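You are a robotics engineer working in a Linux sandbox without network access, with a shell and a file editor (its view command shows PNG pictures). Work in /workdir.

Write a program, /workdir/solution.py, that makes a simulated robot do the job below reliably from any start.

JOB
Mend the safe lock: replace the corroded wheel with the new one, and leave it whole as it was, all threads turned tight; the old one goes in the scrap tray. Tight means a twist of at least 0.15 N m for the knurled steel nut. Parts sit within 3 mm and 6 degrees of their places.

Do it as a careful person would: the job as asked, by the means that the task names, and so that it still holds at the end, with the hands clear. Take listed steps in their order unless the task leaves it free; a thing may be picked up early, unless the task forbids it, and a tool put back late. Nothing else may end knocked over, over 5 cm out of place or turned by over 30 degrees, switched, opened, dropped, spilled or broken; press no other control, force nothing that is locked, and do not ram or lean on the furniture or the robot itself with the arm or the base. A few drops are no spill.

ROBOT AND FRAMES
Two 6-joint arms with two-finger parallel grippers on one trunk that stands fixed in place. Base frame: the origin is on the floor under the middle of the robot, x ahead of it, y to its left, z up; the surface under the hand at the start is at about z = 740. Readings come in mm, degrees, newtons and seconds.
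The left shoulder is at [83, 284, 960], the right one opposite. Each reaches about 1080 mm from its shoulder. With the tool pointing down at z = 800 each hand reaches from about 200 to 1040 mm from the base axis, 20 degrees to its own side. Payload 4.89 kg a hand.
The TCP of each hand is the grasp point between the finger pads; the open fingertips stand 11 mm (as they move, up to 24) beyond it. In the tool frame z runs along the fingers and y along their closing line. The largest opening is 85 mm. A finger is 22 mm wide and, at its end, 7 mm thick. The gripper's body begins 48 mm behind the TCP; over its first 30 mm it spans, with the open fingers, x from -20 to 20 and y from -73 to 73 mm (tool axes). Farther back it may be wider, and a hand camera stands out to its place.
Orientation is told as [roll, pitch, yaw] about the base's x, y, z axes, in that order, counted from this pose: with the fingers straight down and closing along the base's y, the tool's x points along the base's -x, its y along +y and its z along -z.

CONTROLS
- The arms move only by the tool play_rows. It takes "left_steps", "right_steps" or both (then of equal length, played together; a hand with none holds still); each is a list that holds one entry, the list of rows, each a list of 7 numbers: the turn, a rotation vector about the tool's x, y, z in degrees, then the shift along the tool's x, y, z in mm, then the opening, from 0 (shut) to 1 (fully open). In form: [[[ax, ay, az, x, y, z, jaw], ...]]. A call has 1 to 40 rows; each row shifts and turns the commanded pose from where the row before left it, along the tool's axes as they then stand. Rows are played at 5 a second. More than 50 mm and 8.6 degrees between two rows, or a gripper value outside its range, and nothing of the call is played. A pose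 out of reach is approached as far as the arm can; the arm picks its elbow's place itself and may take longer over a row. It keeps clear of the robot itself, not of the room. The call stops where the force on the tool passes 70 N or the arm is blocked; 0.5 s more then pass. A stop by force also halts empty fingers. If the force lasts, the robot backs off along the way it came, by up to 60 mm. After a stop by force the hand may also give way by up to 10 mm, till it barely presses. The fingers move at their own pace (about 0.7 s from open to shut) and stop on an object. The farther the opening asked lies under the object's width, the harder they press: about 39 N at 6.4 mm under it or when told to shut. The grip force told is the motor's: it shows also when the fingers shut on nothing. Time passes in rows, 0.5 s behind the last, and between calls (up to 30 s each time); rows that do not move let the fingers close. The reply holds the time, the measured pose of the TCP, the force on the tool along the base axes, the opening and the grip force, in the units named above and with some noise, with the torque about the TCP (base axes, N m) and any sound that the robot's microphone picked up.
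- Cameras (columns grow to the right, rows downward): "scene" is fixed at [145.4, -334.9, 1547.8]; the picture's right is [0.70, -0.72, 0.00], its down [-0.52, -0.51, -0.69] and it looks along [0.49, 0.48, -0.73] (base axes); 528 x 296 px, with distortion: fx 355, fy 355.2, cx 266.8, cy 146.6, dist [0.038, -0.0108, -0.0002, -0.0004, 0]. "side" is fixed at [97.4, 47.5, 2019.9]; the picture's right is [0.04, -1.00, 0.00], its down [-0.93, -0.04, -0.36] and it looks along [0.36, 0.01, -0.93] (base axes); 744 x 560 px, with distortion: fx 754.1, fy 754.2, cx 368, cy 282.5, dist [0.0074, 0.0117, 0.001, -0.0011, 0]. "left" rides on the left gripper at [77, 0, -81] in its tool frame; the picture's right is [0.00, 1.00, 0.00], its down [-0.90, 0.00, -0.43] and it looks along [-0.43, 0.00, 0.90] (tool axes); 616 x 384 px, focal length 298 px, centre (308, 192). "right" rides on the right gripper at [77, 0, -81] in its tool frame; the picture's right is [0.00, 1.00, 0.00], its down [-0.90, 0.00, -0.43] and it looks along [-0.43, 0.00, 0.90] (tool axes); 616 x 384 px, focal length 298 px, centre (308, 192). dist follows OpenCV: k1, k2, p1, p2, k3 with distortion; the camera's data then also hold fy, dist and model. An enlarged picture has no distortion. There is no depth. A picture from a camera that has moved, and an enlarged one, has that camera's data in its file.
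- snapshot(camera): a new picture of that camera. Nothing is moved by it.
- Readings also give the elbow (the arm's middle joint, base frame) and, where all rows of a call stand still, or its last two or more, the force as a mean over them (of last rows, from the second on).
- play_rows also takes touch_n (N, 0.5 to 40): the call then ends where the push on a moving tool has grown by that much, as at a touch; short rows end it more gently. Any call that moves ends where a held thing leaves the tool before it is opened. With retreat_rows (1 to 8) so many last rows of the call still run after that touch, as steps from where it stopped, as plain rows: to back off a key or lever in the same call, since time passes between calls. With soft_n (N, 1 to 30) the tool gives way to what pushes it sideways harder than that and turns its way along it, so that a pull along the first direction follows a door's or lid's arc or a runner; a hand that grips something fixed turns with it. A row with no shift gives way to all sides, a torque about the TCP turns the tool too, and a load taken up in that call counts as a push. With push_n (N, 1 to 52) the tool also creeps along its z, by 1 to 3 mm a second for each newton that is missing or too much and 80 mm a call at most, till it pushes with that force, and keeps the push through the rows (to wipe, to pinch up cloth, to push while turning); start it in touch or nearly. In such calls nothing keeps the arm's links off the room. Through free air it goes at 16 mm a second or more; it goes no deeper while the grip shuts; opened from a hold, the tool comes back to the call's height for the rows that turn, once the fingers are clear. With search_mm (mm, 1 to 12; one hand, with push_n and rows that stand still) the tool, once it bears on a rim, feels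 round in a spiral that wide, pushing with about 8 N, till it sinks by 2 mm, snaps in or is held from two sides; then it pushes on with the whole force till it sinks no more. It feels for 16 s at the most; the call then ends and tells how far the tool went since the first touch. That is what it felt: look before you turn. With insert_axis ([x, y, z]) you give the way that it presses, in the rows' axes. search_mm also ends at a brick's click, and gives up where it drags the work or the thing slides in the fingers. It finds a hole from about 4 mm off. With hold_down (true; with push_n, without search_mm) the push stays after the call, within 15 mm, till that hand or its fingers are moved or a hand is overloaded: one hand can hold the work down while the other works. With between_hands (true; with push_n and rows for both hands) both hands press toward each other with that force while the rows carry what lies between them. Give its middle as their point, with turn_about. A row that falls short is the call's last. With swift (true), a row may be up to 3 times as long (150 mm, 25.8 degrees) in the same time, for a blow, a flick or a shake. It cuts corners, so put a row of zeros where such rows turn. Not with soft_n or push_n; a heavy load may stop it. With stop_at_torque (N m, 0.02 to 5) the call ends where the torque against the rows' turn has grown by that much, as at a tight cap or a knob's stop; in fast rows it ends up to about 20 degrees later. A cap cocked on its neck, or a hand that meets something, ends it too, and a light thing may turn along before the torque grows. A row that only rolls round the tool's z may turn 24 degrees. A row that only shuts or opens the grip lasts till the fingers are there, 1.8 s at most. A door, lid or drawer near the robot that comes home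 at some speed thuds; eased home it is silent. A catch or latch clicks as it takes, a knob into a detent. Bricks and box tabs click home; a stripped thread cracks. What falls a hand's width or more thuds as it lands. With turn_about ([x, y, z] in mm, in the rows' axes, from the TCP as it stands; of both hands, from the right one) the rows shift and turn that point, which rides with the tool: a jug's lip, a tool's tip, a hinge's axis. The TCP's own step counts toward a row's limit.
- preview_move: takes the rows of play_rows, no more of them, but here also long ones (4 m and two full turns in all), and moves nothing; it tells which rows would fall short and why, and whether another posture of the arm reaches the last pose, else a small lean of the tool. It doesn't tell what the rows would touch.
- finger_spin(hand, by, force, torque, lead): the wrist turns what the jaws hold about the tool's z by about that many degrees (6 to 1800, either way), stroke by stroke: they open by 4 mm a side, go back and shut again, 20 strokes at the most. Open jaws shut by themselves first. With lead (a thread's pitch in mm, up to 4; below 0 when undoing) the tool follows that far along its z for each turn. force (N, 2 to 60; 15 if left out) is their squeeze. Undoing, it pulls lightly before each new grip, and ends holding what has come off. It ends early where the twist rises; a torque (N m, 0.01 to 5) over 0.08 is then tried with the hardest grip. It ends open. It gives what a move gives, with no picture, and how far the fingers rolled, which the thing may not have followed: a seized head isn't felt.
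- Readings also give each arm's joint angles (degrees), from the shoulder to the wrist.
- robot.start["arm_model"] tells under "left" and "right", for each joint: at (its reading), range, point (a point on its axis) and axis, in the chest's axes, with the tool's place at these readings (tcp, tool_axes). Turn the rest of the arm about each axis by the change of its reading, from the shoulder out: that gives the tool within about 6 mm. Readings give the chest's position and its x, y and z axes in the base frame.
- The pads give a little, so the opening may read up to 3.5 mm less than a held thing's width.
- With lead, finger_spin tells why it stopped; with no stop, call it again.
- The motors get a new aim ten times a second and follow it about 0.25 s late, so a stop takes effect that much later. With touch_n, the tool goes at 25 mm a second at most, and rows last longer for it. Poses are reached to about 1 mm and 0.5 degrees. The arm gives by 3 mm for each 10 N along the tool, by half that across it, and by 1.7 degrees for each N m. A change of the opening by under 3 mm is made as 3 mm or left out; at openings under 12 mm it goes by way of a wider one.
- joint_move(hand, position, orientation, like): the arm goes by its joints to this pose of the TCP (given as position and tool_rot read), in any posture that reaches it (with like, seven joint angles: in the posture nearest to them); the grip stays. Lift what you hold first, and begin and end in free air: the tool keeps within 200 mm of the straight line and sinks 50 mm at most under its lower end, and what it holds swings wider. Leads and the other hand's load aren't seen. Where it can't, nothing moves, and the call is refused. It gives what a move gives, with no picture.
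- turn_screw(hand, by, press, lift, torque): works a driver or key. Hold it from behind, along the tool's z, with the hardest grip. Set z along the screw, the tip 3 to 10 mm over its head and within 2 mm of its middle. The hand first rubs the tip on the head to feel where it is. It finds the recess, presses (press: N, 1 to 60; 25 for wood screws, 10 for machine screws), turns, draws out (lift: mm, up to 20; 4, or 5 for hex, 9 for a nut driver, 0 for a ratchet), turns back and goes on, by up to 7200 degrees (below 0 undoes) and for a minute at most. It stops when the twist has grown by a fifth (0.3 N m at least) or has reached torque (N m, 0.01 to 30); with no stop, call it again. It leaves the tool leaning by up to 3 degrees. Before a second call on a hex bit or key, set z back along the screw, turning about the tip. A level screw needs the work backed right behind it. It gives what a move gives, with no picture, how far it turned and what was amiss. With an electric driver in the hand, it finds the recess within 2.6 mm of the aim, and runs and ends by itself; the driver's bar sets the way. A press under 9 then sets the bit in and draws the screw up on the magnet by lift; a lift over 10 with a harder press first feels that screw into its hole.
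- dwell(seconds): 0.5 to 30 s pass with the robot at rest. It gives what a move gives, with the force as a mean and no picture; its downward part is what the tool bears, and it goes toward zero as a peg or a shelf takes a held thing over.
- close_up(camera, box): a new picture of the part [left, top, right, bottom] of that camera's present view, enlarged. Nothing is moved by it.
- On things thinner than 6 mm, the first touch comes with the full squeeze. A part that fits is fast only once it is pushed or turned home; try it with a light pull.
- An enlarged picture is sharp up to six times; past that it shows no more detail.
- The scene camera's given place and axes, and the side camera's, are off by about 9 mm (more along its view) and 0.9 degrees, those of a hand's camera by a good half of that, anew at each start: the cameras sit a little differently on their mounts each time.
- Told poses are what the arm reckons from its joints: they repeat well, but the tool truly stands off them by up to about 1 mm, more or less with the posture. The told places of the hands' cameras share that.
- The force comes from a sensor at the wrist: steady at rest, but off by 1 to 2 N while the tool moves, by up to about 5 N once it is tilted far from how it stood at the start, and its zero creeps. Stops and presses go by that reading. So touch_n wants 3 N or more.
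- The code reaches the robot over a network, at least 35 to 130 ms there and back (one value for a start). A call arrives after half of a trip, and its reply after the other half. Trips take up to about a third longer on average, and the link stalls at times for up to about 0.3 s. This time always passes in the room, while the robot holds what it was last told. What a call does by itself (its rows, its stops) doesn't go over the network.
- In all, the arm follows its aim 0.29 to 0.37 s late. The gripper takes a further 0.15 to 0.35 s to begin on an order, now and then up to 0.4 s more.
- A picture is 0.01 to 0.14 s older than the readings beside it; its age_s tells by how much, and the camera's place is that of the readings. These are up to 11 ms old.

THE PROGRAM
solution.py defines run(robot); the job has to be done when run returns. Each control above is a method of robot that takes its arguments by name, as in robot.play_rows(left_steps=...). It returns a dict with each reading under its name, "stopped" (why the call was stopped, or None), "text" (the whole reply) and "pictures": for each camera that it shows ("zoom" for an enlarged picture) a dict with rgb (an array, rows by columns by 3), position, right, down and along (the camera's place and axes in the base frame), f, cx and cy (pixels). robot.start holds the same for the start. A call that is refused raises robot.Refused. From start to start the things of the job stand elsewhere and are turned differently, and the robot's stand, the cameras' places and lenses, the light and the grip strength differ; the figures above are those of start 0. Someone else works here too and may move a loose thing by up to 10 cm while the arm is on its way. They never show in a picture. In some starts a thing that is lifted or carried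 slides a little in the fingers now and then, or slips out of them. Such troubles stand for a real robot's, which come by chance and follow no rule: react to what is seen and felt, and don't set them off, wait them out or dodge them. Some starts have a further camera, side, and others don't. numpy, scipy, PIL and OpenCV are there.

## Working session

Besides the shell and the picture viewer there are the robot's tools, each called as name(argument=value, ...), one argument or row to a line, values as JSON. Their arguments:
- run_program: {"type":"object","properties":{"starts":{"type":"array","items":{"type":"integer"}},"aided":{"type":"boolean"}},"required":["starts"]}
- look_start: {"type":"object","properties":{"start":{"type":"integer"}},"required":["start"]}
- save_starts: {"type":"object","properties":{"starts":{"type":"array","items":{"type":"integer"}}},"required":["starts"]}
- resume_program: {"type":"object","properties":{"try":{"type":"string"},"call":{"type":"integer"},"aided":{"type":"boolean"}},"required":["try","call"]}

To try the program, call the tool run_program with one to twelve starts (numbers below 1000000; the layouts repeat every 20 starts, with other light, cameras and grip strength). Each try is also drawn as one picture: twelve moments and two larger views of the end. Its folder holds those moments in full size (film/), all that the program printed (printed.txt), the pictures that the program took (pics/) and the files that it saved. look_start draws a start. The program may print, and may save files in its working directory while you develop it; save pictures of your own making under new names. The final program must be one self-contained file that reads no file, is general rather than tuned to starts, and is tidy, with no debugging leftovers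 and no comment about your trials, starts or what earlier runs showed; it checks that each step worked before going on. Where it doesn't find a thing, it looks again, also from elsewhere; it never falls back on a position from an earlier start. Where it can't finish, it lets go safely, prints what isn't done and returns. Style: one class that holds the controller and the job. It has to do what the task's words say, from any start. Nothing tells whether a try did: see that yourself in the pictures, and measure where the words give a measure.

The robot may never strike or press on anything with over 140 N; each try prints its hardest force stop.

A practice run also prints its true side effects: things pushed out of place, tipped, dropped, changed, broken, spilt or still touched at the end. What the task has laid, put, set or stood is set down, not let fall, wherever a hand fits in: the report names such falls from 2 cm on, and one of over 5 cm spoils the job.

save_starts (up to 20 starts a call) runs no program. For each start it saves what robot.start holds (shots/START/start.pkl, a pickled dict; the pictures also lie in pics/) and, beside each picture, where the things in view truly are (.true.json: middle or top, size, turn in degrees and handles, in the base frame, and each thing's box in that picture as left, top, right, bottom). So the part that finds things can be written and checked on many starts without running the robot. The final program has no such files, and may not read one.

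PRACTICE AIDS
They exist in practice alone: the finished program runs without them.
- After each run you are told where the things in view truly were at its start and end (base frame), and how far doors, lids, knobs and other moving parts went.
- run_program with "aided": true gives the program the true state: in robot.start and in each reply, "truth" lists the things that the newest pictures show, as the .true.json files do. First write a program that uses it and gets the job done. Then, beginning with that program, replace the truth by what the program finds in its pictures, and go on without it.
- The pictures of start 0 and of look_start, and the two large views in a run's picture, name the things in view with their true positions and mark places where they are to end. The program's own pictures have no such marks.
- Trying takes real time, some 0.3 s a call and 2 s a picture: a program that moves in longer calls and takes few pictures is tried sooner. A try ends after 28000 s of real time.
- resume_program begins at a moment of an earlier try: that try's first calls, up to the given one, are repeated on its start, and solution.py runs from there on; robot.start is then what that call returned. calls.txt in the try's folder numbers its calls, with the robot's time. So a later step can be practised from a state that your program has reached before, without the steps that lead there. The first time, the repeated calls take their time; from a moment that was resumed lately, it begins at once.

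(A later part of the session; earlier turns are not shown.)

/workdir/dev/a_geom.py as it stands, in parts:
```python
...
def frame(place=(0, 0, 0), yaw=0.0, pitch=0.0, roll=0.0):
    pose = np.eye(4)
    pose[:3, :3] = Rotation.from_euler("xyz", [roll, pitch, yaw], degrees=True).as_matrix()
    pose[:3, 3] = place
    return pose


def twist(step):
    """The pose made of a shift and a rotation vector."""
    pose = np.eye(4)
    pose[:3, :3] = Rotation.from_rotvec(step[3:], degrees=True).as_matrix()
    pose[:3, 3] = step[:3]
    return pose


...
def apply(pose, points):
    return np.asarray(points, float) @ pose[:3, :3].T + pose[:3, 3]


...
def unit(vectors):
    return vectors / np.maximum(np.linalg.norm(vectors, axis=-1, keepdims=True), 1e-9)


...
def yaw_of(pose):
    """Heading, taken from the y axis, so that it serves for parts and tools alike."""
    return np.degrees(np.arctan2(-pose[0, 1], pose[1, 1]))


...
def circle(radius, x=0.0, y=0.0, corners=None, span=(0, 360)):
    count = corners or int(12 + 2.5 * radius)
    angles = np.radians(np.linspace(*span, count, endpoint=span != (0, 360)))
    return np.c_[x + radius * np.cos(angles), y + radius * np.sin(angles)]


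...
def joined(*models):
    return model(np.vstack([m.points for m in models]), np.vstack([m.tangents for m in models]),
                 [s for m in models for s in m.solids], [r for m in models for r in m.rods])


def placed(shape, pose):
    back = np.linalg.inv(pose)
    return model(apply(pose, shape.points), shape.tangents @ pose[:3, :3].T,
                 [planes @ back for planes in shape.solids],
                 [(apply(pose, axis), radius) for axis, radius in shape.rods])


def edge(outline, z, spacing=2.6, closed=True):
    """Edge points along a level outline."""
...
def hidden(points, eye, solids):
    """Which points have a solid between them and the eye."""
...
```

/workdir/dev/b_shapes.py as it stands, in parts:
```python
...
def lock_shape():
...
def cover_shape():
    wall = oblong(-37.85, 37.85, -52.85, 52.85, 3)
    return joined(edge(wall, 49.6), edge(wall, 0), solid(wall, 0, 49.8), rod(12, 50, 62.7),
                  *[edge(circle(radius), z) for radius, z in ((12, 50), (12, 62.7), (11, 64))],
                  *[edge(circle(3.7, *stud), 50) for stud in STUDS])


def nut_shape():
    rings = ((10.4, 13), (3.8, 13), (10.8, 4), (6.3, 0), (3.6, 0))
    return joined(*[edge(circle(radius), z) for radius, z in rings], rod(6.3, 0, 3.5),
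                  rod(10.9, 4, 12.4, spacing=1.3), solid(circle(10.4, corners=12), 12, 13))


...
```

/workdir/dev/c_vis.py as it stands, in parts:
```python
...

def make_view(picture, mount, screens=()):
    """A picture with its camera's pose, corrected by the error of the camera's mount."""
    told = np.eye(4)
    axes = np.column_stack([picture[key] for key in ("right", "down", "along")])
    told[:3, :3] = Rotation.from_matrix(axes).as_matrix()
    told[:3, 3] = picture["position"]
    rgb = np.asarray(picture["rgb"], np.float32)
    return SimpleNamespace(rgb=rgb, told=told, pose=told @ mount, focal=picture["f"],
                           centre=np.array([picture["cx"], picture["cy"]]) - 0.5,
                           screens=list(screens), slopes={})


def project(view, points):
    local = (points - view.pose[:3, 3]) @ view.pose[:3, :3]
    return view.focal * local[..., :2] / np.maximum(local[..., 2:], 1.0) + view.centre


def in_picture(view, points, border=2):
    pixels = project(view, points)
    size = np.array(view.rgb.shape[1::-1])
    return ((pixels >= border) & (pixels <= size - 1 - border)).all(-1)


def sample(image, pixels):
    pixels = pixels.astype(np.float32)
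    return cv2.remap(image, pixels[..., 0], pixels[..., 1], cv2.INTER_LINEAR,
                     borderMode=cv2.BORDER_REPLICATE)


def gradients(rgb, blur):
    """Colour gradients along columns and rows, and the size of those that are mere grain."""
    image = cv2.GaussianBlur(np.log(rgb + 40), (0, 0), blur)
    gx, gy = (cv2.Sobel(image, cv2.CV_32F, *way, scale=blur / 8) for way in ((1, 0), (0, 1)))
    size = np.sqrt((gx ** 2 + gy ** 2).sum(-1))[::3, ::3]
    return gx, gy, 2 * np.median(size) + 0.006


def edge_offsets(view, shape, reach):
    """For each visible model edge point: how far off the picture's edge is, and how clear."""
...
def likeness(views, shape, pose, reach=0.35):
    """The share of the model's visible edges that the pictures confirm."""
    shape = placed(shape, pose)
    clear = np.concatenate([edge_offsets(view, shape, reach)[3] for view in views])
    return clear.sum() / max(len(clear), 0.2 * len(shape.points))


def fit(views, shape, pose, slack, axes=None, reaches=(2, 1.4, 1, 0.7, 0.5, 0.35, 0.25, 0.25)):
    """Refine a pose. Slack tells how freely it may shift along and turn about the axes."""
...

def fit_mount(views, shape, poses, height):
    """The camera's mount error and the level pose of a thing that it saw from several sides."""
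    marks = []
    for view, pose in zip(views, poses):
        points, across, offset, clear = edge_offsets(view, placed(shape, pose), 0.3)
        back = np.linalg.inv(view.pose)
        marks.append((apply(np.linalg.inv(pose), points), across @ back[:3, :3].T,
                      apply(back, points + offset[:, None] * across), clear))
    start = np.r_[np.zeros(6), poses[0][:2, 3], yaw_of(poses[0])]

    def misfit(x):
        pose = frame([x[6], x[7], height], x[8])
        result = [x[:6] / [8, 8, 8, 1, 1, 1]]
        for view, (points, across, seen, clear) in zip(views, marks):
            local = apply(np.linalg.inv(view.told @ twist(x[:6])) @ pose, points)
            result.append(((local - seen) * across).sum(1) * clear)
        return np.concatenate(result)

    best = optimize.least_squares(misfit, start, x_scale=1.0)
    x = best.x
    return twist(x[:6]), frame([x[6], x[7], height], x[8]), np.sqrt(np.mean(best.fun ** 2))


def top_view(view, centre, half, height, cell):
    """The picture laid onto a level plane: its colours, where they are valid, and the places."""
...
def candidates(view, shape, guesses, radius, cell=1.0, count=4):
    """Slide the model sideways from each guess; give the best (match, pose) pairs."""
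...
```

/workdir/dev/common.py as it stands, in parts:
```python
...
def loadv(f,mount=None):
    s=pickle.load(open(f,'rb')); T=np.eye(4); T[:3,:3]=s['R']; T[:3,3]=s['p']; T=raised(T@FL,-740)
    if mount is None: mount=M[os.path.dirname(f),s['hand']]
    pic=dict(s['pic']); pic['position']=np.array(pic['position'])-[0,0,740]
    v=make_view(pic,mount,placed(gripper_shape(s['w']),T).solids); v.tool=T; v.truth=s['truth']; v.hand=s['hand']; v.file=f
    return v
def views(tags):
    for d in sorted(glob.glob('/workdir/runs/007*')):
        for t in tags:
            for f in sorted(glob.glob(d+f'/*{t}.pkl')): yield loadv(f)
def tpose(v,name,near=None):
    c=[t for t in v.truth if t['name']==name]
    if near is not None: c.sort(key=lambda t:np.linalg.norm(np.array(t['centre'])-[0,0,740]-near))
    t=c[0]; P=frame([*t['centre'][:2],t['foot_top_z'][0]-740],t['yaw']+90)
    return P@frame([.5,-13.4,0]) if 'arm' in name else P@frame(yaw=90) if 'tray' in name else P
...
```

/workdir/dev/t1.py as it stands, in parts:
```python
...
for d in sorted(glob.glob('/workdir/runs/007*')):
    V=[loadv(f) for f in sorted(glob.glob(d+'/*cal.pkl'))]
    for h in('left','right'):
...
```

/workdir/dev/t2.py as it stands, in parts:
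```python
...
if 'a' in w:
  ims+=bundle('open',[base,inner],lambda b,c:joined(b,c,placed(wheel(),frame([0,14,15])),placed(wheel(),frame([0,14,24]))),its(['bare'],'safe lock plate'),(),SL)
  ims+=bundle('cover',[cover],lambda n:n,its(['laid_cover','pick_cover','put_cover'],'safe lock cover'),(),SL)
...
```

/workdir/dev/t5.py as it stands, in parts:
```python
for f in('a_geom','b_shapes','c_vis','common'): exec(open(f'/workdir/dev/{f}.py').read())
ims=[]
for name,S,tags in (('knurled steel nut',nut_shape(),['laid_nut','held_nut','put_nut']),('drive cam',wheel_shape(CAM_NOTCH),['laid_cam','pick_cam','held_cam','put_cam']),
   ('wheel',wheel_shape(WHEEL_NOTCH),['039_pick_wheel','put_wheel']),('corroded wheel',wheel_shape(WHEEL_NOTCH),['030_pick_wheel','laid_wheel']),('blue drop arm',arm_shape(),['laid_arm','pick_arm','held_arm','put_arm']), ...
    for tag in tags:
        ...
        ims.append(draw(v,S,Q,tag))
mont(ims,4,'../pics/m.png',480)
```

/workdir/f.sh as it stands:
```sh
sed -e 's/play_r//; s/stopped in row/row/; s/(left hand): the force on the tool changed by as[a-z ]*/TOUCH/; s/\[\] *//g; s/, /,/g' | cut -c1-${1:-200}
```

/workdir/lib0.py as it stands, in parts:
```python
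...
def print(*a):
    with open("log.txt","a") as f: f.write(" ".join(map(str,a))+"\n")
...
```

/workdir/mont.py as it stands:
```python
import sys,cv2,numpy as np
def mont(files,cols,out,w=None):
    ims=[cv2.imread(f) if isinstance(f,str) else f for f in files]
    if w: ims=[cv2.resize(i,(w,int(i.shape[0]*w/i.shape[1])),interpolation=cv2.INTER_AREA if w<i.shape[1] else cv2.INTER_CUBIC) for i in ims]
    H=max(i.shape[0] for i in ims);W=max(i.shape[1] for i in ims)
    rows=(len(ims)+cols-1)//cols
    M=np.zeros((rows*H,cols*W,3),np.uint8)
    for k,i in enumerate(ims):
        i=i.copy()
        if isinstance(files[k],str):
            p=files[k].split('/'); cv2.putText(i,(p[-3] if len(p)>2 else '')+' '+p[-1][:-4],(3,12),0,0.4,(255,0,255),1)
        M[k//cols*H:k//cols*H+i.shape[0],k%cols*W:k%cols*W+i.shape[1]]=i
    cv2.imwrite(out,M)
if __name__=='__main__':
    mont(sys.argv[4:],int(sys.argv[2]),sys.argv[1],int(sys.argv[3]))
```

View /workdir/pics/m.png

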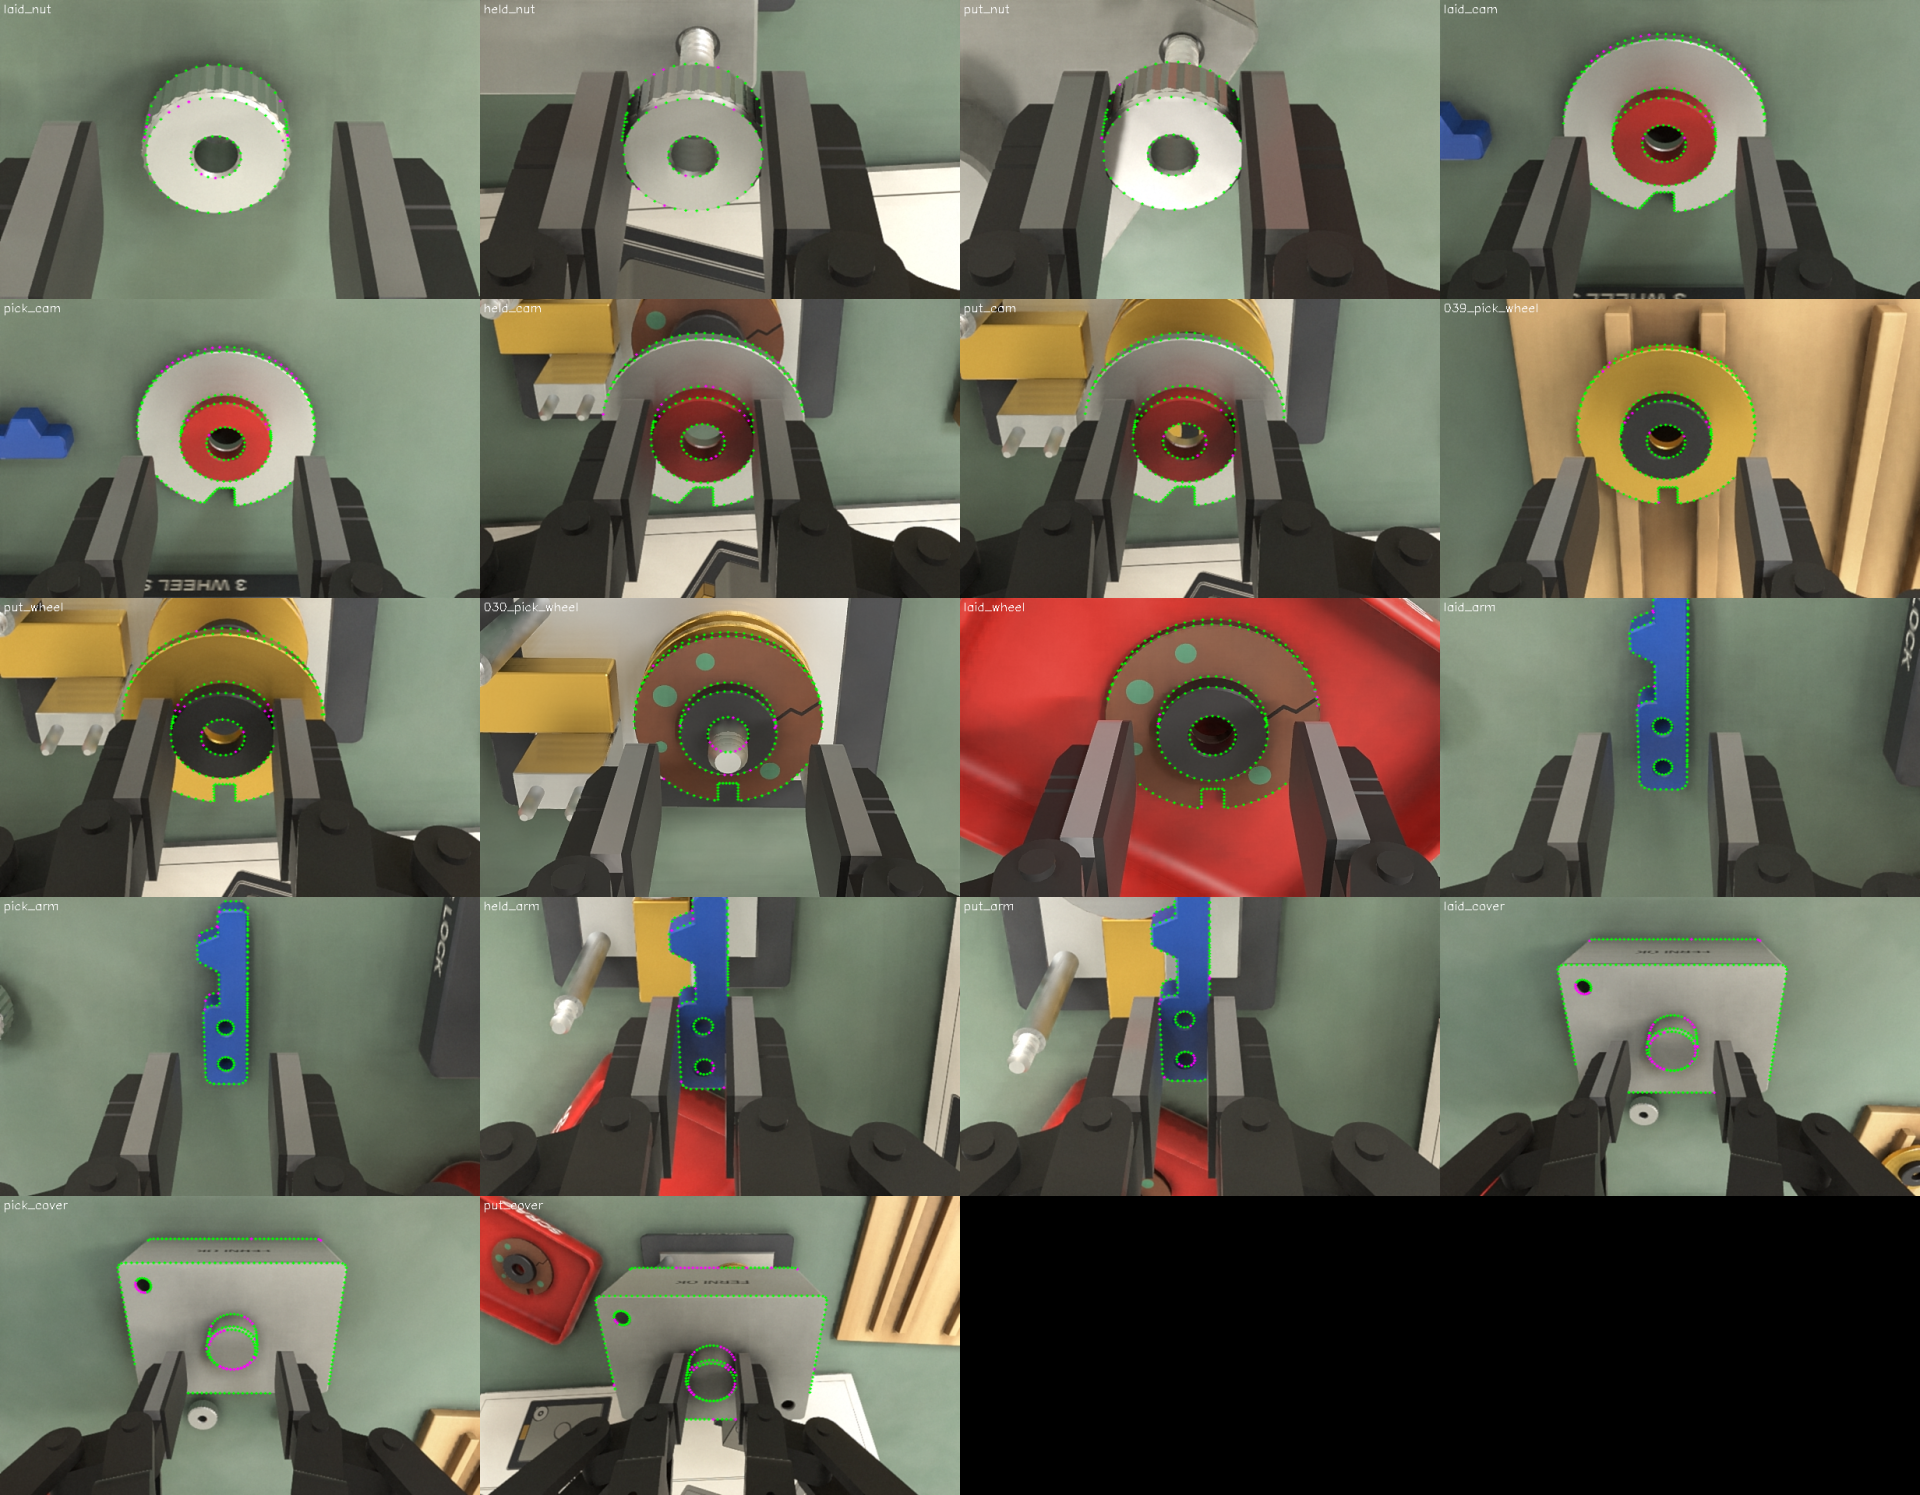

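```bash
cd /workdir/dev; cat > t6.py <<'E'
for f in('a_geom','b_shapes','c_vis','common'): exec(open(f'/workdir/dev/{f}.py').read())
closed=joined(lock_shape(),placed(cover_shape(),frame([0,0,12])),*[placed(nut_shape(),frame([x,y,62])) for x,y in STUDS])
def fm(views, shape, poses):
    marks = []
    for view, pose in zip(views, poses):
        points, across, offset, clear = edge_offsets(view, placed(shape, pose), 0.3)
        back = np.linalg.inv(view.pose)
        marks.append((apply(np.linalg.inv(pose), points), across @ back[:3, :3].T, apply(back, points + offset[:, None] * across), clear))
    start = np.r_[np.zeros(6), poses[0][:2, 3], yaw_of(poses[0]),0]
    def misfit(x):
        pose = frame([x[6], x[7], 0], x[8])
        result = [x[:6] / [80, 80, 80, 10, 10, 10]]
        for view, (points, across, seen, clear) in zip(views, marks):
            local = apply(np.linalg.inv(view.told @ twist(x[:6])) @ pose, (points-[0,0,50])*(1+x[9]/100)+[0,0,50])
            result.append(((local - seen) * across).sum(1) * clear)
        return np.concatenate(result)
    b=optimize.least_squares(misfit, start); return b.x,np.sqrt(np.mean(b.fun**2))
ss=[]
for d in sorted(glob.glob('/workdir/runs/007*')):
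    V=[loadv(f) for f in sorted(glob.glob(d+'/*cal.pkl'))]
    for h in('left','right'):
        vs=[v for v in V if v.hand==h]; L=tpose(vs[0],'safe lock plate')
        ps=[fit([v],closed,L,[3,3,3,1,1,2]) for v in vs]
        x,r=fm(vs,closed,ps); ss.append(x[9]); print(d[-2:],h,x[:6],x[9].round(2),round(r,3),np.array([p[2,3] for p in ps]),vs[0].focal, [round(likeness([v],closed,p),2) for v,p in zip(vs,ps)])
print(np.mean(ss),np.std(ss))
E
python t6.py
```

```text
t0 left [ 2.14  3.33 -0.23  0.23 -1.09  2.18] -0.16 0.127 [-0.03  0.11  0.13  0.  ] 423.1 [np.float64(0.63), np.float64(0.64), np.float64(0.67), np.float64(0.65)]
t0 right [-4.09  0.98  9.8  -0.32  1.63 -2.68] 0.32 0.127 [0.53 0.58 0.22 0.18] 421.5 [np.float64(0.67), np.float64(0.65), np.float64(0.62), np.float64(0.64)]
t1 left [ 0.92  0.82 -6.75  0.09  0.4   0.97] 2.12 0.174 [-0.86  0.85 -0.03  0.03] 423.1 [np.float64(0.59), np.float64(0.66), np.float64(0.66), np.float64(0.65)]
t1 right [-7.71  3.95 -5.25 -0.52  3.88 -9.  ] 0.44 0.164 [ 0.    0.28 -0.33  0.01] 421.5 [np.float64(0.66), np.float64(0.63), np.float64(0.59), np.float64(0.59)]
t2 left [-10.44  -2.82  10.1   -0.78   3.59  -6.56] -0.14 0.132 [ 0.21  0.27  0.28 -0.22] 420.0 [np.float64(0.57), np.float64(0.67), np.float64(0.7), np.float64(0.62)]
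t2 right [ 0.11 -3.02 -3.61 -0.61 -1.57  2.71] 0.65 0.136 [ 0.1   0.21 -0.35 -0.01] 421.5 [np.float64(0.71), np.float64(0.72), np.float64(0.67), np.float64(0.67)]
t4 left [12.86 -3.3   1.49 -0.81 -2.6   5.59] -0.06 0.133 [-0.26  0.18  0.04 -0.19] 421.5 [np.float64(0.62), np.float64(0.68), np.float64(0.67), np.float64(0.61)]
t4 right [-6.94  6.25 -4.82 -0.05  1.84 -3.67] 0.11 0.133 [ 0.08 -0.08 -0.29 -0.  ] 421.5 [np.float64(0.7), np.float64(0.71), np.float64(0.64), np.float64(0.66)]
t5 left [-11.2    0.36  -3.09  -0.34   3.56  -6.74] -0.57 0.138 [-0.22 -0.06  0.16 -0.21] 423.1 [np.float64(0.61), np.float64(0.7), np.float64(0.72), np.float64(0.64)]
t5 right [-5.47 -0.27 -0.7  -0.55  2.62 -4.99] 0.3 0.125 [-0.04  0.2  -0.24  0.05] 423.1 [np.float64(0.7), np.float64(0.71), np.float64(0.64), np.float64(0.65)]
t7 left [ 9.16  3.58 -2.77 -0.31 -1.71  3.17] 0.44 0.153 [-0.15 -0.05 -0.03  0.06] 423.1 [np.float64(0.6), np.float64(0.68), np.float64(0.68), np.float64(0.63)]
t7 right [ 0.08 -6.18  5.82  0.29  0.53 -1.2 ] 0.17 0.128 [0.34 0.33 0.07 0.45] 421.5 [np.float64(0.73), np.float64(0.68), np.float64(0.61), np.float64(0.59)]
t8 left [ 15.54  -2.15 -13.28   0.45  -3.05   6.75] 0.39 0.149 [-0.67 -0.14 -0.32 -0.28] 423.1 [np.float64(0.59), np.float64(0.67), np.float64(0.71), np.float64(0.64)]
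t8 right [-7.07  0.79  2.23  0.27  1.43 -2.78] 0.33 0.124 [-0.13  0.07 -0.16 -0.06] 421.3 [np.float64(0.7), np.float64(0.71), np.float64(0.65), np.float64(0.66)]
t9 left [ 4.38 -0.88 -8.84 -0.59  0.03 -0.33] 0.92 0.14 [-0.56  0.26  0.03  0.21] 423.1 [np.float64(0.59), np.float64(0.66), np.float64(0.65), np.float64(0.62)]
t9 right [-6.47  4.04 -0.33 -0.22  1.34 -4.3 ] 0.25 0.149 [ 0.18 -0.03 -0.17 -0.03] 423.1 [np.float64(0.72), np.float64(0.69), np.float64(0.65), np.float64(0.67)]
0.3430538275608388 0.5695952959963911
```

```bash
cd /workdir; for s in 2 5 7 9; do echo == $s; grep -A5 "depth left" runs/007_start$s/log.txt | grep -B1 -A4 "push_n" | sh f.sh 170; done; grep -h "depth left\|^PUT" runs/007_start[24579]/log.txt | paste - - | cut -c1-50 | sort | head -40
```

```text
== 2
depth left 11.799999999999955
    {'push_n': 5} t 444.6 [711.5,109.1,840.2] [0.3,0.1,169.5] F [0.5,0.2,3.5] T [-0.07,-0.11,-0.04] w 22.1 27.7 
    {'touch_n': 6} t 446.3 [710.6,108.8,843.1] [0.3,0.1,169.9] F [-0.2,0.9,-0.9] T [-0.12,-0.01,-0.01] w 22.1 28.6 
    {} t 451.5 [710.5,108.5,843.1] [0.1,0.1,150.3] F [-0.5,0.2,0.0] T [-0.06,-0.08,-0.02] w 21.6 27.0 
    {'stop_at_torque': 0.1} t 455.0 [711.1,108.8,842.8] [0.4,0.1,-179.8] F [0.0,0.6,2.4] T [-0.15,-0.01,-0.02] w 21.6 27.9 
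    {} t 460.5 [710.6,108.6,841.1] [0.0,0.2,150.4] F [0.0,0.3,-0.5] T [-0.06,0.0,-0.03] w 21.2 28.1 
--
depth left -0.6000000000000227
    {'push_n': 5} t 608.4 [695.5,-85.6,804.2] [0.0,0.1,169.4] F [0.1,0.3,0.0] T [-0.06,0.03,-0.02] w 0.0 22.6 
    {'touch_n': 6} t 610.1 [695.3,-85.8,809.6] [0.1,0.0,169.5] F [0.0,0.1,-0.8] T [-0.04,0.01,-0.02] w 0.0 22.9 
    {} t 615.6 [695.2,-86.0,809.4] [0.0,0.1,135.7] F [0.1,0.1,-0.1] T [-0.03,0.01,-0.03] w 0.0 22.8 
    {'stop_at_torque': 0.1} t 619.2 [695.4,-86.0,808.3] [0.2,0.0,165.8] F [0.0,0.1,-0.4] T [-0.02,0.02,-0.04] w 0.0 22.2 
    {} t 624.7 [695.5,-85.9,808.0] [0.1,0.2,136.4] F [0.0,0.6,-0.1] T [-0.11,0.02,-0.04] w 0.0 22.3 
== 5
depth left 6.600000000000023
    {'push_n': 5} t 459.3 [662.4,110.8,834.5] [-0.1,-0.1,168.9] F [-0.1,1.6,4.1] T [0.15,-0.02,0.04] w 22.0 29.4 
    {'touch_n': 6} t 461.3 [662.4,110.8,834.5] [-0.1,-0.2,169.0] F [0.0,0.1,-0.6] T [0.08,-0.04,0.0] w 22.0 29.9 ['row 5 TOUCH'] 
    {} t 466.7 [662.5,110.7,834.9] [0.4,-0.2,148.6] F [0.2,-0.3,0.5] T [0.03,0.0,0.04] w 21.6 29.2 
    {'stop_at_torque': 0.1} t 470.3 [662.4,110.6,833.9] [-0.2,-0.1,179.0] F [1.2,2.0,1.7] T [0.06,-0.05,0.03] w 21.6 30.3 
    {} t 475.5 [662.3,110.6,833.6] [0.3,0.0,149.1] F [-0.6,-0.5,0.0] T [0.1,-0.08,0.03] w 21.6 30.2 
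--
depth left 8.699999999999932
    {'push_n': 5} t 575.4 [609.0,25.1,837.5] [0.1,-0.1,160.2] F [-1.0,-0.1,4.5] T [0.02,0.04,0.03] w 21.2 29.7 
    {'touch_n': 6} t 577.2 [609.2,25.3,839.8] [0.1,-0.1,160.3] F [-0.5,-0.8,0.1] T [0.11,-0.07,0.0] w 21.2 29.7 
    {} t 582.8 [609.8,26.0,840.4] [0.1,-0.2,140.7] F [0.0,-0.4,1.6] T [0.04,0.07,0.01] w 20.8 29.8 
    {'stop_at_torque': 0.1} t 587.2 [610.8,27.1,841.6] [-0.1,0.2,170.5] F [0.1,2.6,6.3] T [0.16,-0.09,0.04] w 20.0 29.6 
    {} t 593.0 [610.2,26.2,838.7] [0.1,0.0,140.5] F [-1.0,-0.7,-0.3] T [0.1,-0.16,0.01] w 0.0 24.1 
== 7
depth left 6.7999999999999545
    {'push_n': 5} t 441.1 [661.1,112.1,834.9] [0.1,0.0,168.8] F [-1.4,0.4,4.0] T [-0.05,-0.04,0.01] w 22.0 39.2 
    {'touch_n': 6} t 442.9 [661.1,112.0,834.9] [0.1,0.0,169.1] F [-0.1,0.2,-6.2] T [-0.09,-0.12,-0.03] w 22.0 39.0 
    {} t 448.6 [661.7,112.2,838.1] [0.1,0.0,148.8] F [-1.5,-1.6,0.2] T [-0.16,0.02,0.02] w 21.7 38.4 
    {'stop_at_torque': 0.1} t 452.5 [661.4,112.0,837.0] [-0.1,-0.3,179.0] F [-2.8,-2.4,2.3] T [0.06,-0.1,0.03] w 21.7 38.9 
    {} t 458.0 [661.8,112.5,836.1] [0.3,0.2,149.5] F [-1.2,-1.7,-0.2] T [-0.14,0.05,0.03] w 21.7 38.7 
--
depth left 8.600000000000023
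    {'push_n': 5} t 542.8 [608.4,27.6,833.6] [-0.4,-0.2,160.4] F [-6.2,5.3,5.5] T [-0.09,0.01,0.04] w 21.3 38.7 
    {'touch_n': 6} t 544.6 [609.1,27.2,833.1] [-0.4,-0.4,160.0] F [-3.5,1.9,0.1] T [-0.03,-0.02,0.03] w 21.3 38.3 ['row 5 TOUCH'] 
    {} t 550.5 [610.2,26.5,833.7] [0.0,-0.1,140.8] F [0.9,2.7,-0.8] T [-0.06,-0.12,0.03] w 22.0 38.6 
    {'stop_at_torque': 0.1} t 554.0 [610.2,26.6,832.8] [-0.1,0.0,170.8] F [-0.3,-0.2,2.4] T [0.07,-0.05,0.03] w 22.0 39.5 
    {} t 559.1 [610.2,26.6,832.3] [0.1,-0.2,141.0] F [0.6,1.4,-0.8] T [-0.08,-0.05,0.03] w 22.0 38.5 
== 9
depth left 6.5
    {'push_n': 5} t 442.4 [711.1,12.7,833.6] [0.1,0.1,162.5] F [-4.3,0.7,3.5] T [-0.05,-0.1,0.01] w 21.3 28.5 
    {'touch_n': 6} t 444.1 [711.2,12.7,833.6] [0.2,0.1,162.4] F [-3.1,-1.3,-4.0] T [-0.11,-0.1,-0.02] w 21.3 28.6 
    {} t 449.8 [711.7,12.5,836.4] [-0.2,0.1,143.4] F [-1.1,-2.6,-0.6] T [0.1,0.01,0.02] w 22.0 28.7 
    {'stop_at_torque': 0.1} t 453.7 [711.8,12.6,835.4] [0.0,0.0,173.2] F [0.1,-1.2,2.5] T [0.15,0.05,0.04] w 22.0 28.6 
    {} t 459.0 [711.7,12.4,834.7] [-0.1,0.1,143.1] F [-1.0,-0.9,0.1] T [0.0,-0.05,0.03] w 22.0 28.7 
--
depth left 5.7999999999999545
    {'push_n': 5} t 557.8 [657.2,-70.6,834.0] [0.2,0.0,155.3] F [-3.2,0.5,4.7] T [0.04,0.02,0.04] w 21.3 29.0 
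    {'touch_n': 6} t 559.8 [657.2,-70.6,834.0] [0.2,0.0,155.3] F [-0.4,-0.6,-0.3] T [0.05,0.02,0.0] w 21.3 28.5 ['row 5 TOUCH'] 
    {} t 565.1 [657.9,-70.8,834.2] [0.2,-0.2,135.5] F [-0.2,-1.5,0.7] T [0.04,0.09,0.04] w 22.0 28.7 
    {'stop_at_torque': 0.1} t 569.0 [657.8,-70.9,833.4] [0.0,-0.2,165.5] F [-1.3,-4.1,2.1] T [0.08,0.01,0.04] w 22.0 28.9 
    {} t 574.3 [657.3,-70.2,832.8] [0.1,0.0,135.7] F [-1.8,-2.1,0.4] T [0.04,-0.05,0.01] w 22.0 29.7 
PUT blue drop arm	depth left -0.39999999999997726
PUT blue drop arm	depth left 0.0
PUT blue drop arm	depth left 10.299999999999955
PUT blue drop arm	depth left 10.699999999999932
PUT blue drop arm	depth left 10.899999999999977
PUT drive cam	depth left -0.2999999999999545
PUT drive cam	depth left 0.2999999999999545
PUT drive cam	depth left 0.5
PUT drive cam	depth left 5.2999999999999545
PUT drive cam	depth left 6.899999999999977
PUT knurled steel nut	depth left -0.60000000000002
PUT knurled steel nut	depth left 11.79999999999995
PUT knurled steel nut	depth left 5.799999999999954
PUT knurled steel nut	depth left 6.299999999999954
PUT knurled steel nut	depth left 6.5
PUT knurled steel nut	depth left 6.600000000000023
PUT knurled steel nut	depth left 6.799999999999954
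PUT knurled steel nut	depth left 8.600000000000023
PUT knurled steel nut	depth left 8.699999999999932
PUT knurled steel nut	depth left 8.699999999999932
PUT safe lock cover	depth left -0.3999999999999772
PUT safe lock cover	depth left -0.5
PUT safe lock cover	depth left 0.20000000000004547
PUT safe lock cover	depth left 13.0
PUT safe lock cover	depth left 9.099999999999909
PUT wheel	depth left -0.5
PUT wheel	depth left -0.6000000000000227
PUT wheel	depth left 0.2999999999999545
PUT wheel	depth left 16.0
PUT wheel	depth left 22.199999999999932
```

```bash
cd /workdir/dev; python - <<'E'
s=open('c_vis.py').read()
s=s.replace('''def make_view(picture, mount, screens=()):
    """A picture with its camera's pose, corrected by the error of the camera's mount."""''','''def make_view(picture, mount, table, screens=()):
    """A picture, its camera's pose corrected for the mount, and the solids that block it."""''')
s=s.replace('told[:3, 3] = picture["position"]','told[:3, 3] = picture["position"] - table * UP')
s=s.replace('def fit_mount(views, shape, poses, height):','def fit_mount(views, shape, poses):').replace('x[7], height]','x[7], 0]')
s=s.rstrip()+'''


def tint_of(view, patch, pose):
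    """The name of the colour that the picture shows at these points of a thing."""
    points = apply(pose, patch)
    points = points[in_picture(view, points) & ~hidden(points, view.pose[:3, 3], view.screens)]
    if len(points) == 0:
        return None
    colour = unit(np.median(sample(view.rgb, project(view, points)[None])[0], axis=0))
    return max(TINTS, key=lambda name: unit(np.array(TINTS[name])) @ colour)


def turned_to_notch(view, notch, pose):
    """Spin a wheel's pose till its notch meets the picture's; None if no notch shows."""
    poses = [pose @ frame(yaw=yaw) for yaw in range(0, 360, 3)]
    scores = [likeness([view], notch, spun, 0.6) for spun in poses]
    return poses[np.argmax(scores)] if max(scores) > 0.4 else None


def recognise(view, thing, guesses, radius, slack, axes=None, count=4):
    """The thing's likeness and pose, within the radius of one of the guessed poses."""
    cell = max(0.8, thing.radius / 22)
    poses = [fit([view], thing.shape, pose, slack, axes)
             for _, pose in candidates(view, thing.shape, guesses, radius, cell, count)]
    poses = [pose for pose in poses
             if not thing.tints or tint_of(view, thing.patch, pose) in thing.tints]
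    best = max(poses, key=lambda pose: likeness([view], thing.shape, pose), default=None)
    if best is not None and thing.notch:
        best = turned_to_notch(view, thing.notch, best)
    if best is None:
        return 0.0, None
    best = fit([view], thing.shape, best, np.array(slack) / 2, axes)
    return likeness([view], thing.shape, best), best


def clutter(view, centre):
    """Places on the table, which of them the picture shows bare, and which taken."""
    colours, valid, places = top_view(view, centre, 420, 0, 3.0)
    gx, gy, _ = gradients(colours, 0.7)
    hues = unit(cv2.GaussianBlur(colours, (0, 0), 1))
    strange = np.linalg.norm(hues - np.median(hues[valid], axis=0), axis=-1) > 0.08
    taken = strange | ((gx ** 2 + gy ** 2).sum(-1) > 0.06 ** 2)
    return places, valid & ~taken, ndimage.binary_erosion(valid, iterations=6) & taken
'''
open('c_vis.py','w').write(s)
s=open('common.py').read()
s=s.replace("pic=dict(s['pic']); pic['position']=np.array(pic['position'])-[0,0,740]","pic=s['pic']").replace("make_view(pic,mount,","make_view(pic,mount,740,")
open('common.py','w').write(s)
E
cat > t7.py <<'E'
for f in('a_geom','b_shapes','c_vis','common'): exec(open(f'/workdir/dev/{f}.py').read())
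ims=[]
for v in list(views(['007_over','051_over']))[::2]+[x for x in views(['lost'])][1::2]:
    p,b,t=clutter(v,v.tool[:3,3]-[60,0,0]); c,_,_=top_view(v,v.tool[:3,3]-[60,0,0],420,0,3.)
    im=c[:,:,::-1].copy(); im[~b]*=.5; im[t]=im[t]+[100,0,120]; ims.append(im.clip(0,255).astype(np.uint8))
mont(ims,5,'../pics/m.png',380)
for name,tags in (('drive cam',['laid_cam','put_cam','pick_cam']),('wheel',['039_pick_wheel','put_wheel','done_wheel']),('corroded wheel',['030_pick_wheel','laid_wheel','held_wheel'])):
    C=[]
    for v in views(tags):
        P=tpose(v,name,apply(v.tool,[0,0,-30])); pts=apply(P,edge(circle(18),2).points); pts=pts[in_picture(v,pts)&~hidden(pts,v.pose[:3,3],v.screens)]
        c=np.median(sample(v.rgb,project(v,pts)[None])[0],axis=0); C.append(c/c[0])
    print(name,np.min(C,0),np.median(C,0),np.max(C,0))
E
python t7.py
```

```text
drive cam [1.   0.78 0.72] [1.   0.96 0.89] [1.   1.02 1.  ]
wheel [1.   0.75 0.29] [1.   0.78 0.33] [1.   0.83 0.38]
corroded wheel [1.   0.68 0.51] [1.   0.71 0.55] [1.   0.92 0.74]
```

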